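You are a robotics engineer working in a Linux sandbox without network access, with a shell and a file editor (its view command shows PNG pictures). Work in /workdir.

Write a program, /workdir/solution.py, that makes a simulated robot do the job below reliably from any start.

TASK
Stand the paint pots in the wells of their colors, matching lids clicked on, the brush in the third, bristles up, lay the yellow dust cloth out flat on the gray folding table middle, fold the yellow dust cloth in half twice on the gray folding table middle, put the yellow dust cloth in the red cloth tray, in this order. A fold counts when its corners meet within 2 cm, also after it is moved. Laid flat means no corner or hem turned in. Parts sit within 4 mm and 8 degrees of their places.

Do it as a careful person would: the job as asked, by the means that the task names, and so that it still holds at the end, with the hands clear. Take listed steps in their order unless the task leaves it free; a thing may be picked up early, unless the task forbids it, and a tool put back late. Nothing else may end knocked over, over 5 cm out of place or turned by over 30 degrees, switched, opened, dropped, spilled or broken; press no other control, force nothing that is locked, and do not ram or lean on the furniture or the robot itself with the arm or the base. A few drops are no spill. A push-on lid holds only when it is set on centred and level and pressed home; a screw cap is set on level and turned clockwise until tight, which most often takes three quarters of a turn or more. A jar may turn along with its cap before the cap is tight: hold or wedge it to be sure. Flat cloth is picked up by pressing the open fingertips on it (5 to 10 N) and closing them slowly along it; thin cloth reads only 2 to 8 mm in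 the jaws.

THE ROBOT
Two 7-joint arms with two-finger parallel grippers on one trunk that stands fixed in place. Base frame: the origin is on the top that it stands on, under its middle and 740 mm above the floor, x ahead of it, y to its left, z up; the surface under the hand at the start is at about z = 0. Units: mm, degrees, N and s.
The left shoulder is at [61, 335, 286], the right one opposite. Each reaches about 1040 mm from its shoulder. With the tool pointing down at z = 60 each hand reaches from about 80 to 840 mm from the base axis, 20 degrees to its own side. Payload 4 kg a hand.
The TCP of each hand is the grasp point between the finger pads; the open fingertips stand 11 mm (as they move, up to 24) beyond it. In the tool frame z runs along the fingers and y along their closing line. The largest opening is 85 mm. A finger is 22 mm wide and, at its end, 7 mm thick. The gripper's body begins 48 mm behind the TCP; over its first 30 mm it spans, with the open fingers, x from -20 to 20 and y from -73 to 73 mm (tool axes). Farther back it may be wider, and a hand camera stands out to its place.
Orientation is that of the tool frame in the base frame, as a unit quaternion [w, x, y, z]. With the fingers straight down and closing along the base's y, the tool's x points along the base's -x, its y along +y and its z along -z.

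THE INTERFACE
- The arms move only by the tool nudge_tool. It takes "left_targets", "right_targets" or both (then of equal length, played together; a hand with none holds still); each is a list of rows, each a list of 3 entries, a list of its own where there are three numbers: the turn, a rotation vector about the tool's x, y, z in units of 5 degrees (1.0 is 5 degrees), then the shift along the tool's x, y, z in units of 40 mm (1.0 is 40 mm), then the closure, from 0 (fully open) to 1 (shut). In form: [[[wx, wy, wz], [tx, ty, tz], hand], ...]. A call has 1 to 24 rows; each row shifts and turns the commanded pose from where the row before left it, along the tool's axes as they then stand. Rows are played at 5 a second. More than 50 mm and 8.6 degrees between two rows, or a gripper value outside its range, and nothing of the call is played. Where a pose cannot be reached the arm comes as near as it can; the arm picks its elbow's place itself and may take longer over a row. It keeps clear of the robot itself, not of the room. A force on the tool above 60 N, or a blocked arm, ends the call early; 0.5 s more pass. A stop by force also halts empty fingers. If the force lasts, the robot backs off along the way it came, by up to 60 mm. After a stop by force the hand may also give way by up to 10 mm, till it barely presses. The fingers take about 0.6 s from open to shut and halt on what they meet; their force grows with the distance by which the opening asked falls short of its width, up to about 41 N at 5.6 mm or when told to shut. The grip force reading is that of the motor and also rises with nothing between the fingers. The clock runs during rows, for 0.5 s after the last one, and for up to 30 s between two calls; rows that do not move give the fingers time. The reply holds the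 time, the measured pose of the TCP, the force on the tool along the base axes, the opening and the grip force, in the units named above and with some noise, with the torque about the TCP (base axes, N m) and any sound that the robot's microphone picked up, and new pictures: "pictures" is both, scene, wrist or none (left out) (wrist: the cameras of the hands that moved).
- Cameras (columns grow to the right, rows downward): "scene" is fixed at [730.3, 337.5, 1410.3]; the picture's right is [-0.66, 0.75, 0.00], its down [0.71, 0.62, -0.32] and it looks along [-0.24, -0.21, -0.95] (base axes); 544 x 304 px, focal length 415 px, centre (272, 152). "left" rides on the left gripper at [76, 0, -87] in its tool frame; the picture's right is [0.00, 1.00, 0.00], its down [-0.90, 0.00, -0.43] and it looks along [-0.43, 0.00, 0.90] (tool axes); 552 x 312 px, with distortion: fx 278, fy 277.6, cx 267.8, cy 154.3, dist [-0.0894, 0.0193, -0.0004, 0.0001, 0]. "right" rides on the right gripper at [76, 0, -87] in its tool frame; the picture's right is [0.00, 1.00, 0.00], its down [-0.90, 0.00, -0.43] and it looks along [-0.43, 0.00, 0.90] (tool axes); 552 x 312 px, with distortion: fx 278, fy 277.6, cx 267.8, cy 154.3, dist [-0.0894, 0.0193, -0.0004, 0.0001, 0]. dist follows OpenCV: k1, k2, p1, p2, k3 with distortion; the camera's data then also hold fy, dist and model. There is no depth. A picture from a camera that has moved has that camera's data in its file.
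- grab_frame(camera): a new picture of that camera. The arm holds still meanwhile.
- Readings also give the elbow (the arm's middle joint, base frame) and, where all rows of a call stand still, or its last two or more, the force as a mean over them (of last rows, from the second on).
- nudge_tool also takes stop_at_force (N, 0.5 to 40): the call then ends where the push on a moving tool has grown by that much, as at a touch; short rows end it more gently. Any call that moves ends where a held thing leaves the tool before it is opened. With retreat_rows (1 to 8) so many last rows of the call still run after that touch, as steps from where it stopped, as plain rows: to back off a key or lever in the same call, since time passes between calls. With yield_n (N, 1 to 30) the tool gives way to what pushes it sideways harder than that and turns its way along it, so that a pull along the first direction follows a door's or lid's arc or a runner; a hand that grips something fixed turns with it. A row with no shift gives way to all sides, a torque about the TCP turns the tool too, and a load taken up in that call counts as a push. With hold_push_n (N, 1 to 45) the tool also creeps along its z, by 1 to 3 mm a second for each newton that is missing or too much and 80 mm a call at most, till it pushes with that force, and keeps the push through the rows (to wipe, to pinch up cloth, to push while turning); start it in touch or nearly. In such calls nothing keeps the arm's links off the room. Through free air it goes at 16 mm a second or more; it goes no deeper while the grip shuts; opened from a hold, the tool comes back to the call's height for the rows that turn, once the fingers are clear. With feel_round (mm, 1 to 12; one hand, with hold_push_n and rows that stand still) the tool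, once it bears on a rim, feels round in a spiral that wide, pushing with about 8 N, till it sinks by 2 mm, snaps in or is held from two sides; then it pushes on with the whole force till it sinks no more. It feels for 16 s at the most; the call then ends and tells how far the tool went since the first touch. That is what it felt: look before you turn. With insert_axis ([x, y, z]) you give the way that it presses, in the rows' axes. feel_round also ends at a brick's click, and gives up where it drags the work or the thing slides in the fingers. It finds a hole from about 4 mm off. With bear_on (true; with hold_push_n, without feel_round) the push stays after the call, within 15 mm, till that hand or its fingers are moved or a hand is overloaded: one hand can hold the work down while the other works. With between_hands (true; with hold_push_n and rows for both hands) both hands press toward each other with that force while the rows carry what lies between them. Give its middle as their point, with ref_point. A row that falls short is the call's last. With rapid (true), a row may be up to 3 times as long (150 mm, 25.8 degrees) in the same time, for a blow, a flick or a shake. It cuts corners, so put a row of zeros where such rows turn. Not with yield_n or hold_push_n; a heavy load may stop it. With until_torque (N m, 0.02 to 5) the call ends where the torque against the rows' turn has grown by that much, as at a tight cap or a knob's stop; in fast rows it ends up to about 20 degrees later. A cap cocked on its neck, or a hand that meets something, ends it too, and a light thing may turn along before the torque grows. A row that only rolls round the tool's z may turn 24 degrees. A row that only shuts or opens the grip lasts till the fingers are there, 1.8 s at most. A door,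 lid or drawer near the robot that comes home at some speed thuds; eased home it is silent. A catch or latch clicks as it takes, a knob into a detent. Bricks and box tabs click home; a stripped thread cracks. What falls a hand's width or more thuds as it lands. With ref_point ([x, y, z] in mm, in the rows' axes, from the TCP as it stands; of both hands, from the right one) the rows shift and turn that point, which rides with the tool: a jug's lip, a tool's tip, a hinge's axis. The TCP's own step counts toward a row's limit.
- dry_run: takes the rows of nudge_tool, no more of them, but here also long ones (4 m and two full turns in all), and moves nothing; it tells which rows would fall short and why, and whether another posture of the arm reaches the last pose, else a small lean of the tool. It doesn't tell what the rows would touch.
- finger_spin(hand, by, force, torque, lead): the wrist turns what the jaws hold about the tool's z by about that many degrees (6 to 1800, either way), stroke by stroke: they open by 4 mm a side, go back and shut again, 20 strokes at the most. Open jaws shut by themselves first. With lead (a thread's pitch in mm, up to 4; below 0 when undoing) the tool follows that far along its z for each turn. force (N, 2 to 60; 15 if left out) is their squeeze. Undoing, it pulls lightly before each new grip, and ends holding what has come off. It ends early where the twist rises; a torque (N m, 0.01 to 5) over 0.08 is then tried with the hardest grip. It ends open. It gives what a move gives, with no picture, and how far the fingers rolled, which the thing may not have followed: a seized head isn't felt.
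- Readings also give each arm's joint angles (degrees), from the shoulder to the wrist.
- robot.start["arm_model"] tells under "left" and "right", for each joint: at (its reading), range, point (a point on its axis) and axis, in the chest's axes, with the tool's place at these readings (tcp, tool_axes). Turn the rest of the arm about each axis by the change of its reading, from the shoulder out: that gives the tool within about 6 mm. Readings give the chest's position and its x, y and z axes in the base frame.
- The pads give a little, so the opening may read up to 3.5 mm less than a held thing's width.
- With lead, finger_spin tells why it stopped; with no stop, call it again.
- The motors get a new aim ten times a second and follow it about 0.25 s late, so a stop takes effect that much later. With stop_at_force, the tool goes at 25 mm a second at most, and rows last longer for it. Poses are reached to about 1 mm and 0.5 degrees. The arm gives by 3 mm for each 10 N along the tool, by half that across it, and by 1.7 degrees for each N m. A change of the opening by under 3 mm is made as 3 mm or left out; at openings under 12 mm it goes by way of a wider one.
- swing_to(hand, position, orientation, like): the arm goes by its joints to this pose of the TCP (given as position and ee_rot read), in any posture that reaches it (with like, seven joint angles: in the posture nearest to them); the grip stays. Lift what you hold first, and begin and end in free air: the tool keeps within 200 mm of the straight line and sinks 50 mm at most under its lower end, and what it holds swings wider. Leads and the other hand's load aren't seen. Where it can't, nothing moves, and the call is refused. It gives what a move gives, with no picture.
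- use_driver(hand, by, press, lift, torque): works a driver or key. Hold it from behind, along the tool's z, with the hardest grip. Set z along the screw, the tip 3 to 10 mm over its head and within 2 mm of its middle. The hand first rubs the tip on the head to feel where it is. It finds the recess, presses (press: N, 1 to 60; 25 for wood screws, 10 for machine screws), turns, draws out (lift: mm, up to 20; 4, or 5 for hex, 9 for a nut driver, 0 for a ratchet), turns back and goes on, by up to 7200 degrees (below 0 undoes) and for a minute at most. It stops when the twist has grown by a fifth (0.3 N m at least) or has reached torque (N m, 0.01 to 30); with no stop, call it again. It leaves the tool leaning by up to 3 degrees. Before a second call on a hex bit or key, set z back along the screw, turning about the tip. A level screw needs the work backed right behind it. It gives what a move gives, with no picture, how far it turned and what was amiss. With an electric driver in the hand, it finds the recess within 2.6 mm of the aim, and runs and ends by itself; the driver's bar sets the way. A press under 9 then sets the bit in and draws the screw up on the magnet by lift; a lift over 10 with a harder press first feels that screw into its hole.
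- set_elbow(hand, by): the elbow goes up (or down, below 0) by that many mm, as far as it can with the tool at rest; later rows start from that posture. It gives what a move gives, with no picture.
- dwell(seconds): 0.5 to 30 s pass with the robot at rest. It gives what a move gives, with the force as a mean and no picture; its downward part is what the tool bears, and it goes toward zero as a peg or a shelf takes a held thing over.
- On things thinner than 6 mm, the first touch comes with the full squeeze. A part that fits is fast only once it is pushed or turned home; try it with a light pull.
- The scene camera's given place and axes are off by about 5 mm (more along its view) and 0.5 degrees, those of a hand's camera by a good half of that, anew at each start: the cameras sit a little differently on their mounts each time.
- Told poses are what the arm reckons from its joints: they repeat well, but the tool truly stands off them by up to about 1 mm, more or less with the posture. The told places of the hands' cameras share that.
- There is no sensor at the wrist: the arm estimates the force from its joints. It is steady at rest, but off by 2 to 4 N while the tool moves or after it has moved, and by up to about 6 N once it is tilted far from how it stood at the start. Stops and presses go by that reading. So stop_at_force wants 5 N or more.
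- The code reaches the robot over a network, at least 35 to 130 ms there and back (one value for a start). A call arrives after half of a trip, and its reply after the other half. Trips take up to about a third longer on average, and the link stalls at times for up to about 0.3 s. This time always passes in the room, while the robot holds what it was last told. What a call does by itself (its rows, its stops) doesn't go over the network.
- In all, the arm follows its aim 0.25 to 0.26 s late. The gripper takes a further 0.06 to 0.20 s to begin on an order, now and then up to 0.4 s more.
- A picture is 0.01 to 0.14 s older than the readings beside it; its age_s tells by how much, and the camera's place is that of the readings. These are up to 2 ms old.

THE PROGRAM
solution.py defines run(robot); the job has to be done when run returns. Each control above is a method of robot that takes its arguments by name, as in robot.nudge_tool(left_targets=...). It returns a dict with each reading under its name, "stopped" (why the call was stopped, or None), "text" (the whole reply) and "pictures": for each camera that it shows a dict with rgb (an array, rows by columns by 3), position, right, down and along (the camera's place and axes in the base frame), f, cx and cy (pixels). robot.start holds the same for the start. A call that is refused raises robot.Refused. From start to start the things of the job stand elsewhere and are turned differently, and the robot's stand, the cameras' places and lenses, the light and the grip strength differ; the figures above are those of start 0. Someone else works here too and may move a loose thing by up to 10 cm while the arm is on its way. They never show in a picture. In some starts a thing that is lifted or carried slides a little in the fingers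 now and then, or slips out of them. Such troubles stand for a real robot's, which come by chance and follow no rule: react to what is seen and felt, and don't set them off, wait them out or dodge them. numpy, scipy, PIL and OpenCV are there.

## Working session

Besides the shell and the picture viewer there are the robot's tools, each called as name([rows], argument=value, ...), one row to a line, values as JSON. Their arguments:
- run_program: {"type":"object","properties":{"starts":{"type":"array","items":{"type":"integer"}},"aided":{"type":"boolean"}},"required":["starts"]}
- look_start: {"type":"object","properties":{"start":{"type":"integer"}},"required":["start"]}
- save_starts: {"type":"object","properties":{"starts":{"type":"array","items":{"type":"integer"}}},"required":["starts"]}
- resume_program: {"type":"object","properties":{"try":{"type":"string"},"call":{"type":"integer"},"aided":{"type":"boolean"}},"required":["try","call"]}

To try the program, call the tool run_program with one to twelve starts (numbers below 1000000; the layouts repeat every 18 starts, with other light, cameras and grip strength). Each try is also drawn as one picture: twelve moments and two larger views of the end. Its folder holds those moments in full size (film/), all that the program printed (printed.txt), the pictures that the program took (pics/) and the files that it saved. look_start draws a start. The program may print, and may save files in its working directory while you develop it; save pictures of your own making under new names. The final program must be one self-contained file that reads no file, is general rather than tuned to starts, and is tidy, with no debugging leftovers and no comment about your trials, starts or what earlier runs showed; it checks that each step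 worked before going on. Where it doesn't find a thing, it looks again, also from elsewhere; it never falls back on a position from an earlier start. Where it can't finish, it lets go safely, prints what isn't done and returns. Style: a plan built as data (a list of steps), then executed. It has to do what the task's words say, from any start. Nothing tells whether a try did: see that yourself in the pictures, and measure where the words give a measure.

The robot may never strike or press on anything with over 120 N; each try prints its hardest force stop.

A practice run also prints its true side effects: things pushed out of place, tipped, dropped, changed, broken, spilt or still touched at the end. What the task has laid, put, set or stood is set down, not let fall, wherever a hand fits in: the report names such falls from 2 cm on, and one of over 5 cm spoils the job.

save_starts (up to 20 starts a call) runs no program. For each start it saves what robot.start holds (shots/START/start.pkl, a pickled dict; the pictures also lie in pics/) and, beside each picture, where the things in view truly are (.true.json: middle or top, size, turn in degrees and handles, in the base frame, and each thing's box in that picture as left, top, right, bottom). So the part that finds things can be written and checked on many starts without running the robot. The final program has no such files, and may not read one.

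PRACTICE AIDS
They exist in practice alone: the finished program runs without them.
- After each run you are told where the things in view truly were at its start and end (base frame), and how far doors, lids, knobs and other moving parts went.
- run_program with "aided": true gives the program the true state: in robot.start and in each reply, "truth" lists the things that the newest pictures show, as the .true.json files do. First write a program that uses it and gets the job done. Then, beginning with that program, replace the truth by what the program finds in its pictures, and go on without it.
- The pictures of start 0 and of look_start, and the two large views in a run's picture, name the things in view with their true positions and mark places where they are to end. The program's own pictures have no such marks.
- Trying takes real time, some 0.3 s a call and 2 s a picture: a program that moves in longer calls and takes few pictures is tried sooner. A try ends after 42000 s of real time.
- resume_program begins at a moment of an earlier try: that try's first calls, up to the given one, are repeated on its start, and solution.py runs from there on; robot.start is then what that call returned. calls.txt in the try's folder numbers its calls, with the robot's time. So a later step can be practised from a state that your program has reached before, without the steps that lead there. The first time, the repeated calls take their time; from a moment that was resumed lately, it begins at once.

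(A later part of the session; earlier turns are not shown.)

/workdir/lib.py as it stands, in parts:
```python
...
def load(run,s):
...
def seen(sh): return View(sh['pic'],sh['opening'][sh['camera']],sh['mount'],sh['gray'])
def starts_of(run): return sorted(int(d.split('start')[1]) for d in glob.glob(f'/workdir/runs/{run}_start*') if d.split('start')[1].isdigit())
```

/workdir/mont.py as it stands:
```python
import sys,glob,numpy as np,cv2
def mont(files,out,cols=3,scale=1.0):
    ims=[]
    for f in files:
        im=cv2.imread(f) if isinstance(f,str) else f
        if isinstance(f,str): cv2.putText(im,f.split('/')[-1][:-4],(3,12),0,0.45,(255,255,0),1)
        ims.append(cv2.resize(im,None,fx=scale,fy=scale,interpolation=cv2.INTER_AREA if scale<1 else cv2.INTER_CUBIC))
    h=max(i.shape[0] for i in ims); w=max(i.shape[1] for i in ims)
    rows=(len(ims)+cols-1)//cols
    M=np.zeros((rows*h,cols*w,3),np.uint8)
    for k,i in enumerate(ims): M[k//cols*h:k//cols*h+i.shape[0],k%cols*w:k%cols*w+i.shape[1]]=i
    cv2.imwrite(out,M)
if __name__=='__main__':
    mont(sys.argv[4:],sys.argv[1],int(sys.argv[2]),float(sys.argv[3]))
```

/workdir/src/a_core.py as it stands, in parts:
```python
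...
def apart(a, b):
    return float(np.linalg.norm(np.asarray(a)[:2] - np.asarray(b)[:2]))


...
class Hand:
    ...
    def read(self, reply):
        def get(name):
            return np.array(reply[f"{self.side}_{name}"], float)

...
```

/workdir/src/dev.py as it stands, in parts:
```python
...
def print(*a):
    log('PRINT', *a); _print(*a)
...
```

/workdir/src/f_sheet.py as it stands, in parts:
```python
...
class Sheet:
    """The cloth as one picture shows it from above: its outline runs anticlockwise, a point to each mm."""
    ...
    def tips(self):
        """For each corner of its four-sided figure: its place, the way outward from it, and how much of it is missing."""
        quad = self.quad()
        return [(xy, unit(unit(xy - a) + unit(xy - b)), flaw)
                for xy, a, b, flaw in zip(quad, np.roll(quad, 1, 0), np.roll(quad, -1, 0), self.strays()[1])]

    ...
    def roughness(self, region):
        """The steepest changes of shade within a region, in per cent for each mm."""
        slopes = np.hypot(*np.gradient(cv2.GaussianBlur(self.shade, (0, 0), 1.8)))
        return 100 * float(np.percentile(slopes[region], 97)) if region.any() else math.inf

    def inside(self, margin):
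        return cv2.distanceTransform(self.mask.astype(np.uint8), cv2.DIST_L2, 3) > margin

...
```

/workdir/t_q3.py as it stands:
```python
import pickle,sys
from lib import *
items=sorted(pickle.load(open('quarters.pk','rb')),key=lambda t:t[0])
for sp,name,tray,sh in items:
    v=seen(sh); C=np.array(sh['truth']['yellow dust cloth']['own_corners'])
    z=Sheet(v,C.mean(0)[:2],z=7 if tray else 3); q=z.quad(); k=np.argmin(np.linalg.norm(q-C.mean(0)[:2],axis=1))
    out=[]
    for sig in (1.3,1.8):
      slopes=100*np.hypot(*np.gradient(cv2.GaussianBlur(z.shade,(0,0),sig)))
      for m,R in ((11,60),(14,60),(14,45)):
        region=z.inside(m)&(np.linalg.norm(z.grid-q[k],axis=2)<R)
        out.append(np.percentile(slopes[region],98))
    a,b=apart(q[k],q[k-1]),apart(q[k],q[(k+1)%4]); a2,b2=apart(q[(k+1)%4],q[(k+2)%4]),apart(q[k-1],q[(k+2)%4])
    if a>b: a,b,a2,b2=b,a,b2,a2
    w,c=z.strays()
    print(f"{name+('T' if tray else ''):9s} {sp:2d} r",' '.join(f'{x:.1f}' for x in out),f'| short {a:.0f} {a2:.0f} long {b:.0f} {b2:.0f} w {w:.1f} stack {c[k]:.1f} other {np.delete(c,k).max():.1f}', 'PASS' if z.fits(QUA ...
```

```bash
cd /workdir && sed -n 1,200p src/d_things.py; grep -nE "^(PRINT|SHOT)" runs/032_start182/log.txt | tail -32 | cut -c1-110
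```

```text
# ---------------------------------------------------------------- finding the things that keep their shape

SLIDES = np.array([[3.0, 0, 0, 0, 0, 0], [0, 3.0, 0, 0, 0, 0]])
SLIDES_AND_TURN = np.vstack([SLIDES, [0, 0, 0, 0, 0, 3.0]])


def level(xy, z=0.0, yaw=0.0):
    return np.array([xy[0], xy[1], z, 0, 0, yaw], float)


def rectangle(centre, course, length, width):
    return np.asarray(centre) + spun(np.array([[1, 1], [1, -1], [-1, -1], [-1, 1]]) * [length / 2, width / 2], course)


def blobs(mask, least):
    """The connected parts of a mask that have at least so many cells, the largest first."""
    count, labels, stats, _ = cv2.connectedComponentsWithStats(mask.astype(np.uint8))
    return [labels == i for i in sorted(range(1, count), key=lambda i: -stats[i, 4]) if stats[i, 4] >= least]


def disc(radius):
    return cv2.getStructuringElement(cv2.MORPH_ELLIPSE, (2 * radius + 1,) * 2)


def opened(mask, radius):
    return cv2.morphologyEx(mask.astype(np.uint8), cv2.MORPH_OPEN, disc(radius)) > 0


def closed(mask, radius):
    return cv2.morphologyEx(mask.astype(np.uint8), cv2.MORPH_CLOSE, disc(radius)) > 0


def box_round(points):
    """The least rectangle round these points: its centre, the heading of its long side, its length and width."""
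    centre, (a, b), angle = cv2.minAreaRect(np.float32(points))
    return np.array(centre), angle + 90 * (a < b), max(a, b), min(a, b)


class Box:
    """A thing with a rectangular outline that lies on the table; its yaw is the heading of its long side."""
    COLOUR, LENGTH, WIDTH, TOP = None, 0.0, 0.0, 0.0

    def __init__(self):
        self.xy, self.yaw = None, 0.0

    @property
    def place(self):
        return level(self.xy, 0, self.yaw)

    def outline(self, view, place):
        outline, corners = Outline(), rectangle((0, 0), 0, self.LENGTH, self.WIDTH)
        camera = spun(view.place[:2] - place[:2], -place[5])
        for a, b in zip(corners, np.roll(corners, -1, 0)):
            out = unit(across(b - a))
            z = 0.0 if (camera - a) @ out > 0 else self.TOP
            outline.line(np.r_[a, z], np.r_[b, z], np.r_[-out, 0], self.COLOUR, int(apart(a, b) / 7))
        return outline

    def guesses(self, view, near, reach):
        """Places at which something of its colour and size lies."""
        grid, colours, seen = view.plan(self.TOP, near, reach, 3.0)
        coloured = opened((likeness(colours, self.COLOUR) > 0.4) & seen, 1)
        for blob in blobs(closed(coloured, 3), self.LENGTH * self.WIDTH / 60)[:3]:
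            centre, course, length, width = box_round(grid[blob])
            for turn, (long, wide) in itertools.product((0, 180), ((length, width), (width, length))):
                if 0.55 < long / self.LENGTH < 1.3 and 0.65 < wide / self.WIDTH < 1 + 45 / self.WIDTH:
                    yaw = course + turn + 90 * (long < wide)
                    for u, v in itertools.product((0, -0.5, 0.5), repeat=2):
                        yield level(centre + spun((u * (long - self.LENGTH), v * (wide - self.WIDTH)), yaw), 0, yaw)

    def find(self, view, near=None, reach=260):
        """Follows it from where it was, else seeks it by its colour; tells whether it was seen."""
        def fit(place):
            return fit_outline(view, self.outline(view, place), place, SLIDES_AND_TURN, (8, 4, 2))

        place, share = fit(self.place) if self.xy is not None else (None, 0.0)
        if share < 0.55:
            guesses = list(self.guesses(view, self.xy if near is None else near, reach))
            if self.xy is not None:
                guesses += [level(self.xy + shift, 0, self.yaw) for shift in np.mgrid[-32:33:8, -32:33:8].reshape(2, -1).T]
            if guesses:
                guesses = search_outline(view, self.outline(view, guesses[0]), guesses, 4)
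                place, share = max((place, share), *map(fit, guesses[:3]), key=lambda found: found[1])
        if share > 0.35:
            self.xy, self.yaw = place[:2], wrap(place[5])
        return share > 0.35


class Tray(Box):
    name = "tray"
    COLOUR, LENGTH, WIDTH, TOP = "red", 225.0, 195.0, 30.0
    INSIDE, FLOOR = np.array([214.0, 184.0]), 4.0

    @property
    def blocks(self):
        corners = rectangle(self.xy, self.yaw, self.LENGTH - 5, self.WIDTH - 5)
        return [block(a, b, 3, self.TOP) for a, b in zip(corners, np.roll(corners, 1, 0))]


class Holder(Box):
    """The block with the three wells; its yaw is the heading from the brush's well to the others."""
    name = "pot holder"
    COLOUR, LENGTH, WIDTH, TOP = "wood", 186.0, 80.0, 22.0
    FLOOR = 5.0
    WELLS = {"handle": ((-65.0, -8.0), 12.0), "green": ((-5.0, -8.0), 23.0), "cream": ((61.0, -8.0), 23.0)}

    def well(self, colour):
        return self.xy + spun(self.WELLS[colour][0], self.yaw)

    @property
    def blocks(self):
        return [block(self.xy + spun((-73, v), self.yaw), self.xy + spun((73, v), self.yaw), 24, self.TOP)
                for v in (-20, 20)]

    def outline(self, view, place):
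        outline = super().outline(view, place)
        for colour, (middle, radius) in self.WELLS.items():
            outline.arc(np.r_[middle, self.TOP], radius, "wood", 1, count=30)
            label = rectangle((middle[0], 28), 0, 50, 18)
            for a, b in zip(label, np.roll(label, -1, 0)) if colour != "handle" else ():
                outline.line(np.r_[a, self.TOP], np.r_[b, self.TOP], np.r_[unit(across(b - a)), 0], "wood",
                             int(apart(a, b) / 6))
        return outline

    def calibrate(self, views):
        """How the camera truly sits on the hand, from pictures of the holder from several sides; and the miss in mm."""
        records = []
        for view in views:
            if self.find(view):
                outline = self.outline(view, self.place)
                place, _ = fit_outline(view, outline, self.place, np.diag([3.0, 3, 4, 1, 1, 1]), (4, 2))
                records.append((view, outline, *find_edges(view, outline, place, 2)))
        spreads = np.r_[[0.3] * 3, [2.5] * 3, [50.0] * 3, 0.5, [0.4, 0.4, 0.4, 0.05, 0.05, 0.05] * len(records)]

        def misses(trial):
            values, parts = trial * spreads, []
            for i, (view, outline, found, normals, weight) in enumerate(records):
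                view.mount(values[:6])
                place = self.place + level(values[6:8], values[9], values[8]) + values[10 + 6 * i:16 + 6 * i]
                miss = ((view.pixels(outline.placed(place)[0]) - found) * normals).sum(1)
                parts.append(np.arcsinh(miss / 0.3) * weight * 0.4)
            return np.concatenate([trial, *parts])

        best = optimize.least_squares(misses, np.zeros(len(spreads)), max_nfev=12).x * spreads
        return best[:6], float(abs(best[10:]).max()) if len(records) > 2 else math.inf


class Part:
    """A round thing that stands on its end. Its place is that of the middle of its underside.

    Rings and walls are its edges, patches the colours that it shows standing, stripes those that it shows lying."""
    WIDTH, HEIGHT, GRIP, SQUEEZE = 0.0, 0.0, 0.0, 4.5       # the fingertips take it GRIP above its underside
    RINGS, WALLS, PATCHES, STRIPES, LEAST_MATCH = (), (), (), (), 0.6

    def __init__(self, name, colour):
        self.name, self.colour = name, colour
        self.xy, self.foot = None, 0.0

    @property
    def place(self):
        return level(self.xy, self.foot)

    @property
    def blocks(self):
        return [block(self.xy, self.xy, self.WIDTH / 2, self.foot + self.HEIGHT)]

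    def outline(self, view, place, hidden=0.0):
        """Its edges above some height. A ring shows on its near side, on its far side, or all round."""
        camera = Rotation.from_rotvec(place[3:], degrees=True).inv().apply(view.place - place[:3])
        facing, outline = bearing(camera), Outline()
        half = math.degrees(math.acos(min(1.0, self.WIDTH / 2 / np.linalg.norm(camera[:2]))))
        spans = {"near": (-0.8 * half, 0.8 * half), "far": (half, 360 - half), "all": (0, 360)}
        for z, radius, shows, name, side in self.RINGS:
            count = int(np.ptp(spans[shows]) * math.sqrt(radius) / 34)
            if z >= hidden and count:
                outline.arc((0, 0, z), radius, name or self.colour, side, np.add(spans[shows], facing), count)
        for (low, high, name), side in itertools.product(self.WALLS, (-half, half)):
            out = np.r_[heading(facing + side), 0]
            if half > 40 and low[0] >= hidden:
                outline.line(out * low[1] + (0, 0, low[0]), out * high[1] + (0, 0, high[0]), -out, name or self.colour,
                             int((high[0] - low[0]) / 5))
        return outline

    def fit(self, view, place, moves=SLIDES, hidden=0.0, search=(3, 3)):
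        """Its place near this one and the share of its edges that show; sought up to so many likely changes away."""
        def refine(start):
            start, _ = fit_outline(view, self.outline(view, start, hidden), start, moves, (5,))
            return fit_outline(view, self.outline(view, start, hidden), start, moves, (3, 2))

        found = refine(place)
        if found[1] < 0.8:
            steps = itertools.product(*[np.arange(-reach, reach + 0.1, 0.6) for reach in search])
            starts = [place + np.array(step) @ moves[:2] for step in steps]
            starts = search_outline(view, self.outline(view, place, hidden), starts, 2)
            found = max(found, *map(refine, starts[:3]), key=lambda result: result[1])
        return found

    def match(self, view, places, foot=0.0):
105:SHOT 18 still_there<pick<fit_in CLOTH [[250, 155, 1], [116, 188, 1], [115, 32, 1], [340, 14, 15]] open 0.3
110:SHOT 19 sight<insert<fit_in CLOTH [[250, 155, 1], [116, 188, 1], [115, 32, 1], [340, 14, 15]] open 0.36 to
121:SHOT 20 sits<fit_in<execute CLOTH [[250, 155, 1], [116, 188, 1], [115, 32, 1], [340, 14, 15]] open 0.36 to
126:SHOT 21 still_there<pick<fit_in CLOTH [[250, 155, 1], [116, 188, 1], [115, 32, 1], [340, 14, 15]] open 0.3
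129:SHOT 22 still_there<pick<fit_in CLOTH [[250, 155, 1], [116, 188, 1], [115, 32, 1], [340, 14, 15]] open 0.3
134:SHOT 23 still_there<pick<fit_in CLOTH [[250, 155, 1], [116, 188, 1], [115, 32, 1], [340, 14, 15]] open 0.3
139:SHOT 24 sight<insert<fit_in CLOTH [[250, 155, 1], [116, 188, 1], [115, 32, 1], [340, 14, 15]] open 0.36 to
161:SHOT 25 sits<fit_in<execute CLOTH [[250, 155, 1], [116, 188, 1], [115, 32, 1], [340, 14, 15]] open 0.36 to
164:SHOT 26 still_there<pick<fit_in CLOTH [[250, 155, 1], [116, 188, 1], [115, 32, 1], [340, 14, 15]] open 0.3
167:SHOT 27 still_there<pick<fit_in CLOTH [[250, 155, 1], [116, 188, 1], [115, 32, 1], [340, 14, 15]] open 0.3
172:SHOT 28 still_there<pick<fit_in CLOTH [[250, 155, 1], [116, 188, 1], [115, 32, 1], [340, 14, 15]] open 0.3
177:PRINT green lid: the green lid slipped from the fingers
186:SHOT 29 look<seek<recover CLOTH [[250, 155, 1], [116, 188, 1], [115, 32, 1], [340, 14, 15]] open 0.36 top 
189:SHOT 30 still_there<pick<fit_in CLOTH [[250, 155, 1], [116, 188, 1], [115, 32, 1], [340, 14, 15]] open 0.3
190:PRINT green lid: the green lid is not where it was
199:SHOT 31 look<seek<recover CLOTH [[250, 155, 1], [116, 188, 1], [115, 32, 1], [340, 14, 15]] open 0.36 top 
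202:SHOT 32 still_there<pick<fit_in CLOTH [[250, 155, 1], [116, 188, 1], [115, 32, 1], [340, 14, 15]] open 0.3
203:PRINT green lid: the green lid is not where it was
212:SHOT 33 look<seek<recover CLOTH [[250, 155, 1], [116, 188, 1], [115, 32, 1], [340, 14, 15]] open 0.36 top 
215:SHOT 34 still_there<pick<fit_in CLOTH [[250, 155, 1], [116, 188, 1], [115, 32, 1], [340, 14, 15]] open 0.3
216:PRINT green lid: the green lid is not where it was
225:SHOT 35 look<seek<recover CLOTH [[250, 155, 1], [116, 188, 1], [115, 32, 1], [340, 14, 15]] open 0.36 top 
228:SHOT 36 still_there<pick<fit_in CLOTH [[250, 155, 1], [116, 188, 1], [115, 32, 1], [340, 14, 15]] open 0.3
229:PRINT green lid: the green lid is not where it was
238:SHOT 37 look<seek<recover CLOTH [[250, 155, 1], [116, 188, 1], [115, 32, 1], [340, 14, 15]] open 0.36 top 
241:SHOT 38 still_there<pick<fit_in CLOTH [[250, 155, 1], [116, 188, 1], [115, 32, 1], [340, 14, 15]] open 0.3
242:PRINT green lid: the green lid is not where it was
251:SHOT 39 look<seek<recover CLOTH [[250, 155, 1], [116, 188, 1], [115, 32, 1], [340, 14, 15]] open 0.36 top 
254:SHOT 40 still_there<pick<fit_in CLOTH [[250, 155, 1], [116, 188, 1], [115, 32, 1], [340, 14, 15]] open 0.3
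255:PRINT green lid: the green lid is not where it was
260:PRINT click the green lid on: all tries failed
261:PRINT not done: click the green lid on; stand the brush in the third well; lay the cloth out flat; fold th
```

```bash
cd /workdir && cat > t_tip2.py <<'E'
import sys,re,glob,pickle
from lib import *
rows=[]
for run in ('027','028','030','031','032'):
  for s in starts_of(run):
    try: S=load(run,s)
    except Exception: continue
    L=open(f'runs/{run}_start{s}/log.txt').read()
    for m in re.finditer(r'EV (\d+) see \[(\d+),(\d+),(\d+),(\d+)\] w([\d.]+) c([\d.]+) \| n(\d+)',L):
        a=[int(m[i]) for i in (2,3,4,5)]; w,c,n=float(m[6]),float(m[7]),int(m[8])
        if min(a[0],a[2])<311 or min(a[1],a[3])<256 or w>14 or not 5.8<c<40: continue
        sh=S[n]; T=sh['truth'].get('yellow dust cloth')
        if not T: continue
        C=np.array(T['own_corners']); z=Sheet(seen(sh),C.mean(0)[:2]); ins=z.inside(4)
        for xy,out,flaw in z.tips():
            if flaw<5.8: continue
            k=np.argmin(np.linalg.norm(C[:,:2]-xy,axis=1)); d=apart(C[k],xy)
            r=z.roughness(ins&(np.linalg.norm(z.grid-xy,axis=2)<2*flaw+22))
            rows.append((flaw,run,s,n,k,d,C[k,2],r,T['top_z']))
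pickle.dump(rows,open('tips2.pk','wb'))
for r in sorted(rows): print('%.1f %s:%d n%d k%d d%.0f z%.0f r%.1f top%.0f'%r)
E
timeout 550 python3 t_tip2.py | column -c 200; python3 t_q3.py | cut -c1-130
```

```text
107:62T    9 r 1.2 1.2 1.1 0.9 1.0 0.9 | short 137 139 long 167 172 w 2.0 stack 3.0 other 12.4 PASS
109:79T   10 r 1.8 1.8 1.7 1.4 1.5 1.3 | short 131 142 long 165 170 w 2.2 stack 2.0 other 4.4 PASS
97:62     10 r 1.5 1.5 1.2 1.1 1.1 0.9 | short 144 145 long 169 168 w 1.2 stack 4.5 other 5.8 PASS
97:73T    10 r 1.6 1.4 1.3 1.3 1.1 0.9 | short 141 138 long 166 171 w 2.5 stack 5.6 other 2.7 PASS
99:73T    10 r 1.4 1.4 1.5 1.1 1.0 1.1 | short 135 143 long 162 175 w 2.8 stack 3.7 other 5.7 PASS
107:48    11 r 1.2 1.1 1.1 1.0 1.0 1.0 | short 142 135 long 166 172 w 2.5 stack 2.3 other 7.4 PASS
98:69T    11 r 1.6 1.7 1.3 1.4 1.4 0.9 | short 142 144 long 163 171 w 1.1 stack 3.5 other 1.4 PASS
99:61     11 r 1.5 1.5 1.2 1.2 1.2 0.9 | short 142 144 long 172 168 w 1.5 stack 1.3 other 6.0 PASS
124:79T   11 r 1.5 1.6 1.4 1.2 1.2 1.1 | short 131 141 long 168 168 w 2.6 stack 4.9 other 5.6 PASS
97:114T   12 r 1.5 1.4 1.4 1.2 1.1 1.0 | short 145 140 long 168 170 w 1.1 stack 5.8 other 3.1 PASS
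101:49    13 r 1.6 1.6 1.2 1.4 1.4 0.9 | short 139 137 long 166 171 w 1.3 stack 1.9 other 8.7 PASS
98:104    13 r 1.4 1.4 1.4 1.1 1.1 1.1 | short 143 141 long 168 168 w 1.2 stack 1.7 other 5.3 PASS
142:68T   13 r 1.4 1.4 1.3 1.1 1.1 1.1 | short 141 140 long 166 169 w 1.8 stack 4.8 other 3.5 PASS
98:114T   14 r 1.5 1.4 1.2 1.1 1.1 0.8 | short 144 140 long 170 171 w 1.3 stack 3.8 other 2.4 PASS
142:58    14 r 1.5 1.5 1.2 1.2 1.2 1.0 | short 145 143 long 167 169 w 1.4 stack 3.2 other 2.2 PASS
101:59T   15 r 1.5 1.5 1.7 1.2 1.2 1.3 | short 142 134 long 167 172 w 2.9 stack 3.8 other 9.4 PASS
124:68    15 r 1.5 1.5 1.6 1.2 1.2 1.3 | short 133 143 long 167 172 w 4.1 stack 2.2 other 8.5 PASS
147:77    15 r 2.0 2.1 2.2 1.8 1.8 1.9 | short 142 143 long 172 169 w 2.5 stack 1.7 other 8.3 PASS
98:59     16 r 1.5 1.4 1.4 1.1 1.1 1.1 | short 143 138 long 170 166 w 1.5 stack 1.8 other 5.1 PASS
101:111   17 r 1.7 1.8 1.7 1.5 1.5 1.4 | short 146 140 long 173 170 w 1.2 stack 3.9 other 2.1 PASS
103:119   17 r 2.2 2.2 2.3 2.0 1.9 2.1 | short 148 131 long 173 163 w 1.9 stack 4.8 other 6.5 
109:69    17 r 2.5 2.6 1.8 2.3 2.3 1.5 | short 139 143 long 168 164 w 2.6 stack 1.4 other 3.0 PASS
97:104    18 r 1.3 1.3 1.1 1.0 1.0 0.9 | short 144 143 long 166 170 w 0.9 stack 2.1 other 2.5 PASS
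101:65    19 r 1.8 1.8 1.6 1.6 1.7 1.4 | short 134 137 long 169 165 w 3.7 stack 5.9 other 11.5 
140:53    19 r 1.9 1.8 2.0 1.5 1.5 1.6 | short 148 140 long 177 167 w 2.1 stack 8.8 other 9.0 
109:103   20 r 1.6 1.6 1.5 1.3 1.2 1.2 | short 137 141 long 167 169 w 6.6 stack 2.6 other 4.6 
103:95    22 r 3.0 3.1 3.6 2.2 2.3 2.7 | short 152 139 long 176 164 w 1.2 stack 10.2 other 7.9 
143:106   23 r 2.0 2.0 2.2 1.7 1.7 1.8 | short 137 140 long 167 169 w 3.3 stack 0.9 other 2.5 PASS
144:71    23 r 1.9 1.7 1.3 1.5 1.3 1.0 | short 143 136 long 179 163 w 4.0 stack 4.1 other 10.8 
144:97    23 r 1.8 1.8 1.7 1.5 1.4 1.3 | short 144 133 long 164 173 w 4.8 stack 7.4 other 11.6 
100:68    24 r 5.0 5.3 6.2 3.8 4.1 4.6 | short 147 132 long 171 161 w 3.0 stack 8.3 other 11.2 
99:104    24 r 5.2 5.1 5.2 4.2 4.1 4.2 | short 146 139 long 169 172 w 3.0 stack 7.2 other 8.6 PASS
137:54    24 r 3.2 1.6 1.8 2.9 1.4 1.7 | short 144 136 long 182 163 w 2.1 stack 7.6 other 11.9 
136:48    31 r 2.5 2.4 2.7 2.1 2.0 2.1 | short 161 127 long 169 164 w 3.1 stack 13.2 other 5.7 
131:63    33 r 6.2 6.1 5.1 4.9 5.0 3.9 | short 155 139 long 165 174 w 0.8 stack 16.9 other 5.0 
147:86T   33 r 11.2 11.8 6.3 9.7 10.2 5.9 | short 147 138 long 164 170 w 2.1 stack 4.7 other 6.2 PASS
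104:86    35 r 2.2 2.3 1.8 1.8 1.8 1.5 | short 161 140 long 165 172 w 2.5 stack 7.4 other 2.5 
139:49    35 r 3.5 3.5 3.9 2.9 2.8 3.1 | short 167 140 long 177 170 w 7.9 stack 10.2 other 10.1 
104:62    42 r 2.6 2.6 2.0 2.0 2.0 1.7 | short 159 129 long 174 172 w 6.7 stack 19.4 other 7.2 
106:67    50 r 7.6 7.9 8.1 6.2 6.3 6.5 | short 146 143 long 167 161 w 4.8 stack 5.9 other 5.1 PASS
147:92    63 r 4.2 4.4 3.6 3.7 3.8 3.2 | short 142 142 long 168 167 w 4.4 stack 4.1 other 14.2 
143:79    69 r 1.9 2.0 2.0 1.7 1.7 1.6 | short 133 139 long 166 182 w 14.7 stack 1.8 other 5.2 bash: column: command not found
```

```bash
cd /workdir && ls -la tips2.pk; python3 - <<'E'
import pickle,os
if os.path.exists('tips2.pk'):
    rows=sorted(pickle.load(open('tips2.pk','rb')))
    L=['%.1f %s:%d n%d k%d d%.0f z%.0f r%.1f t%.0f'%r for r in rows]
    for i in range(0,len(L),3): print(' | '.join(f'{x:42s}' for x in L[i:i+3]))
E
```

```text
-rw-r--r-- 1 agent agent 14271 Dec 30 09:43 tips2.pk
5.9 031:146 n88 k3 d8 z2 r1.0 t8           | 5.9 030:130 n103 k0 d4 z1 r0.8 t7          | 6.0 027:89 n79 k2 d5 z1 r1.7 t22          
6.0 031:147 n67 k1 d7 z5 r1.4 t10          | 6.0 030:136 n72 k0 d7 z1 r1.3 t7           | 6.0 028:98 n47 k0 d5 z1 r1.0 t6           
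6.0 028:106 n49 k3 d13 z14 r1.4 t15        | 6.0 030:135 n74 k0 d8 z1 r1.3 t9           | 6.1 031:142 n42 k2 d7 z1 r0.9 t11         
6.2 030:125 n78 k0 d9 z1 r1.0 t11          | 6.3 027:93 n83 k1 d4 z1 r1.5 t12           | 6.3 028:104 n106 k1 d18 z1 r1.3 t17       
6.3 028:105 n88 k0 d10 z1 r2.0 t9          | 6.3 027:86 n44 k2 d10 z1 r2.3 t14          | 6.5 030:124 n44 k0 d6 z1 r1.6 t21         
6.6 028:104 n111 k0 d6 z1 r1.0 t16         | 6.7 031:142 n42 k1 d5 z1 r1.0 t11          | 6.7 028:106 n43 k0 d7 z1 r3.4 t14         
6.7 030:130 n101 k0 d6 z1 r0.9 t7          | 6.7 030:125 n76 k0 d8 z1 r1.0 t11          | 6.8 031:150 n50 k2 d9 z1 r1.5 t15         
6.8 031:146 n88 k0 d10 z5 r1.5 t8          | 6.8 028:97 n89 k3 d10 z1 r0.9 t11          | 6.9 030:135 n72 k0 d10 z1 r2.3 t10        
6.9 032:162 n42 k1 d5 z1 r1.2 t16          | 6.9 028:104 n45 k3 d10 z1 r0.8 t13         | 7.0 027:90 n48 k3 d7 z1 r0.8 t11          
7.0 031:141 n88 k2 d8 z1 r2.0 t10          | 7.0 030:128 n75 k3 d11 z11 r2.5 t18        | 7.1 028:104 n106 k0 d6 z1 r1.0 t17        
7.1 031:142 n107 k3 d7 z9 r1.9 t15         | 7.1 027:89 n79 k0 d8 z5 r4.8 t22           | 7.1 032:162 n42 k2 d8 z7 r4.1 t16         
7.4 028:106 n43 k3 d12 z14 r1.2 t14        | 7.5 030:137 n75 k0 d13 z1 r2.5 t17         | 7.5 031:146 n82 k0 d10 z6 r1.5 t10        
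7.5 028:101 n101 k3 d14 z13 r0.9 t13       | 7.7 031:151 n98 k2 d7 z3 r1.0 t18          | 7.7 030:124 n57 k3 d8 z1 r1.5 t12         
7.8 031:142 n42 k3 d15 z11 r1.4 t11        | 7.9 028:104 n105 k0 d7 z1 r1.0 t17         | 8.0 030:136 n106 k1 d14 z20 r1.2 t20      
8.0 032:169 n63 k1 d9 z1 r0.7 t9           | 8.1 031:141 n59 k3 d13 z1 r1.4 t12         | 8.1 028:106 n53 k3 d14 z14 r2.8 t14       
8.2 030:136 n105 k3 d22 z1 r1.2 t27        | 8.4 031:142 n107 k2 d14 z6 r1.8 t15        | 8.5 028:105 n86 k1 d7 z1 r2.2 t14         
8.6 028:108 n90 k1 d10 z1 r0.9 t16         | 8.7 031:150 n98 k2 d5 z1 r1.4 t15          | 8.8 031:151 n70 k2 d7 z4 r1.4 t16         
8.8 028:104 n45 k2 d9 z1 r1.3 t13          | 9.0 030:126 n88 k1 d15 z1 r1.3 t14         | 9.3 028:97 n87 k3 d15 z1 r1.5 t13         
9.9 031:146 n82 k3 d12 z1 r1.6 t10         | 10.0 030:131 n48 k0 d13 z1 r1.7 t13        | 10.2 030:136 n106 k3 d22 z1 r1.1 t20      
10.7 031:146 n77 k0 d12 z6 r1.0 t9         | 10.7 030:128 n95 k1 d10 z8 r3.0 t13        | 11.1 027:96 n84 k1 d21 z1 r1.6 t9         
11.2 027:96 n91 k1 d21 z1 r0.7 t7          | 11.3 027:96 n89 k1 d21 z1 r0.7 t7          | 11.4 031:151 n65 k1 d13 z1 r4.5 t14       
11.5 030:135 n98 k1 d22 z1 r1.3 t7         | 11.5 030:126 n92 k3 d21 z1 r1.1 t15        | 11.7 027:96 n77 k1 d22 z1 r1.0 t10        
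11.8 031:142 n107 k1 d23 z1 r1.6 t15       | 11.8 027:96 n82 k1 d21 z1 r1.4 t9          | 11.9 027:83 n94 k1 d23 z1 r1.1 t7         
11.9 031:151 n98 k3 d20 z12 r1.7 t18       | 12.0 030:123 n88 k1 d21 z1 r1.0 t8         | 12.0 030:123 n92 k1 d21 z1 r1.1 t8        
12.2 031:141 n84 k1 d21 z1 r2.6 t8         | 12.3 027:83 n87 k1 d22 z1 r1.1 t8          | 12.4 028:105 n80 k1 d12 z1 r1.2 t16       
12.5 031:151 n70 k3 d19 z12 r1.6 t16       | 12.5 031:142 n104 k2 d16 z3 r2.6 t16       | 12.7 028:97 n44 k1 d23 z1 r1.1 t12        
12.7 027:93 n60 k1 d22 z1 r0.9 t10         | 12.8 031:151 n76 k3 d20 z13 r2.4 t13       | 13.0 027:93 n62 k1 d22 z1 r1.0 t10        
13.1 027:83 n92 k1 d23 z1 r1.1 t8          | 13.2 027:93 n53 k1 d22 z1 r0.8 t6          | 13.2 027:93 n55 k1 d22 z1 r1.0 t6         
13.4 031:151 n65 k3 d28 z14 r2.6 t14       | 13.4 027:83 n85 k1 d23 z1 r1.7 t9          | 13.5 027:96 n60 k1 d23 z1 r0.8 t7         
13.6 031:142 n90 k1 d25 z1 r2.0 t9         | 13.7 027:96 n62 k1 d23 z1 r0.8 t7          | 13.8 031:141 n88 k1 d24 z1 r1.4 t10       
13.8 027:96 n55 k1 d24 z1 r0.9 t8          | 13.8 030:124 n39 k3 d26 z22 r1.0 t22       | 14.0 027:93 n43 k1 d22 z1 r1.3 t9         
14.0 028:108 n90 k0 d24 z1 r3.7 t16        | 14.2 031:150 n94 k2 d15 z1 r2.1 t18        | 14.6 028:108 n95 k2 d16 z4 r1.6 t12       
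14.6 030:139 n92 k1 d26 z1 r1.2 t9         | 15.0 030:126 n88 k3 d24 z1 r1.9 t14        | 15.3 031:141 n59 k1 d25 z1 r2.4 t12       
15.3 032:169 n57 k3 d34 z1 r1.1 t11        | 15.8 031:141 n80 k1 d26 z1 r1.4 t7         | 16.2 030:139 n90 k1 d27 z1 r1.3 t10       
16.4 031:142 n104 k1 d29 z1 r2.1 t16       | 16.8 030:128 n75 k2 d15 z18 r10.6 t18      | 17.0 030:139 n106 k3 d28 z1 r1.6 t12      
18.2 030:128 n89 k1 d19 z2 r3.7 t14        | 18.5 030:136 n105 k1 d31 z27 r1.6 t27      | 18.7 027:89 n85 k3 d36 z22 r1.5 t22       
19.2 030:128 n91 k1 d21 z1 r2.0 t12        | 19.4 032:169 n51 k3 d38 z1 r1.6 t13        | 19.6 030:139 n90 k3 d42 z6 r1.3 t10       
19.6 027:89 n79 k3 d35 z22 r2.0 t22        | 19.8 028:105 n71 k1 d37 z1 r1.7 t13        | 19.9 030:128 n75 k1 d48 z1 r2.0 t18       
20.0 030:139 n92 k3 d43 z6 r1.4 t9         | 20.0 027:89 n90 k3 d37 z21 r1.6 t21        | 20.8 028:105 n74 k1 d42 z3 r1.4 t9        
20.8 030:124 n44 k3 d28 z21 r1.7 t21       | 21.1 027:89 n95 k3 d34 z21 r1.8 t21        | 21.4 032:169 n60 k3 d44 z3 r0.9 t8        
22.3 030:131 n101 k3 d43 z1 r1.9 t12       | 22.4 031:150 n57 k1 d43 z3 r1.3 t8         | 22.4 031:147 n56 k1 d47 z1 r1.9 t14       
22.7 031:150 n55 k1 d43 z3 r1.3 t8         | 23.0 030:131 n104 k3 d46 z1 r1.2 t9        | 23.0 027:96 n50 k1 d41 z1 r1.7 t12        
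23.7 031:150 n94 k1 d46 z5 r1.3 t18        | 24.0 031:150 n107 k1 d45 z4 r1.2 t9        | 24.1 031:150 n98 k1 d45 z5 r1.3 t15       
24.3 030:129 n109 k3 d47 z23 r3.2 t23      | 24.5 030:129 n53 k3 d50 z20 r3.9 t20       | 24.6 031:150 n44 k1 d46 z1 r1.8 t6        
24.6 031:150 n106 k1 d45 z4 r1.3 t9        | 24.6 030:129 n98 k3 d47 z23 r3.4 t23       | 24.7 031:150 n42 k1 d46 z1 r1.9 t7        
24.9 031:150 n50 k1 d46 z3 r0.9 t15        | 24.9 030:129 n104 k3 d48 z23 r3.3 t23      | 25.1 030:129 n88 k3 d48 z23 r3.5 t23      
25.1 030:129 n73 k3 d50 z22 r3.7 t22       | 25.3 030:129 n93 k3 d49 z23 r3.8 t23       | 25.4 030:129 n58 k3 d51 z21 r3.8 t21      
25.5 030:129 n78 k3 d50 z22 r3.4 t22       | 25.7 030:129 n83 k3 d50 z22 r3.8 t22       | 26.5 032:169 n63 k3 d50 z1 r0.9 t9        
27.3 031:147 n57 k1 d64 z1 r1.3 t11        | 32.7 032:168 n43 k1 d66 z1 r1.4 t6         | 36.0 032:168 n41 k1 d69 z1 r1.4 t9        
36.7 031:150 n37 k1 d71 z1 r1.9 t16       
```

```bash
cd /workdir && for s in $(ls -d runs/032_start* | sed 's/.*start//'); do echo "== $s L$((s%18)): $(grep -E "^(EV|PRINT)" runs/032_start$s/log.txt | sed -E 's/^EV //' | awk '
/ see /{if($3 ~ /^\[3|^\[2[89]/ || $3=="PART"){printf "%s%s%s%s ", $3,$4,$5,""} else printf "(x) "; next}
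/ stretch True/{printf "S "; next}
/ stretch False/{printf "s "; next}
/ stroke /{printf "K "; next}
/ pinch F1/{printf "F1@%s ", $1; next}
/ pinch /{printf "\n   LAY@%s ", $1; next}
/put_back/{printf "miss "; next}
/^PRINT/{printf "!! "; next}
/ALL DONE/{printf "DONE "; next}')"; done | cut -c1-220 | head -150
```

```text
== 162 L0: !! (x) 
   LAY@188 [321,245,335,281]w5.3c10.1 S [320,264,336,278]w7.2c7.5 s s s s S [329,271,328,271]w3.5c4.7 F1@294 [283,169,275,170]w1.6c6.5 [283,170,276,169]w0.9c4.7 !! [283,170,275,168]w1.3c4.8 
   LAY@406 [333,274,324,273]w4.3c5.4 F1@473 (x) (x) (x) (x) 
== 163 L1: (x) 
   LAY@190 [333,276,332,269]w3.4c3.9 F1@259 (x) (x) (x) (x) (x) (x) (x) (x) !! (x) 
   LAY@574 (x) 
== 164 L2: [301,155,252,219]w84.8c130.1 
   LAY@174 [336,278,288,270]w6.2c11.4 S [328,272,336,272]w1.8c4.8 F1@255 (x) (x) (x) (x) (x) (x) (x) !! (x) 
   LAY@537 [306,200,73,310]w39.6c26.6 
   LAY@607 
== 165 L3: !! (x) 
   LAY@255 (x) 
   LAY@323 [297,255,281,269]w13.0c18.2 S S [306,259,341,270]w13.1c16.5 S [299,258,335,272]w10.2c6.7 
   LAY@467 [330,276,326,265]w1.6c5.4 F1@526 (x) (x) (x) (x) 
== 168 L6: (x) 
   LAY@190 [305,270,333,262]w9.6c31.0 S [335,272,327,264]w3.0c35.9 K [331,270,329,271]w4.0c32.7 F1@328 (x) K (x) 
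   LAY@395 miss 
   LAY@414 miss (x) 
   LAY@448 [334,273,302,274]w4.5c5.4 S [332,269,310,277]w6.7c8.4 S [333,266,309,277]w6.8c8.7 
   LAY@542 [281,272,310,276]w8.9c9.2 s S s S [329,272,306,273]w7.0c8.3 
== 169 L7: (x) 
   LAY@219 (x) 
   LAY@286 (x) 
   LAY@363 [285,258,261,239]w7.9c7.9 S s s S [315,278,306,219]w13.4c22.2 S S [331,266,313,272]w5.8c19.6 
   LAY@506 [326,266,335,271]w7.0c15.6 K [324,270,335,269]w2.5c21.4 s s s s s s S [328,256,321,275]w6.2c26.5 s s s s s 
== 172 L10: [287,163,240,204]w75.1c118.2 
   LAY@184 [335,278,334,267]w1.7c3.9 F1@249 (x) (x) (x) (x) (x) (x) (x) !! (x) 
   LAY@538 (x) 
   LAY@602 
== 177 L15: (x) 
   LAY@189 (x) 
   LAY@265 [341,271,295,239]w12.4c14.1 S [337,275,318,241]w3.7c8.5 s s s S [327,262,308,252]w9.3c12.1 
   LAY@385 [334,274,330,268]w4.9c5.8 F1@436 (x) (x) !! (x) 
   LAY@541 [323,120,277,152]w41.1c29.5 
   LAY@597 [319,266,328,187]w33.1c30.5 
== 181 L1: (x) 
   LAY@175 [330,277,332,269]w2.1c3.7 F1@241 (x) (x) (x) (x) (x) (x) (x) (x) (x) DONE !! 
== 182 L2: !! !! !! !! !! !! !! !! !! !! 
== 186 L6: (x) 
   LAY@170 [334,278,332,269]w1.7c4.6 F1@234 (x) (x) [282,166,247,170]w6.2c8.4 [284,166,225,175]w3.2c8.9 (x) (x) (x) (x) DONE !! 
== 228 L12: (x) 
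   LAY@199 [333,278,328,264]w2.9c3.8 F1@266 (x) (x) (x) (x) (x) (x) (x) (x) (x) (x) DONE !! 
```

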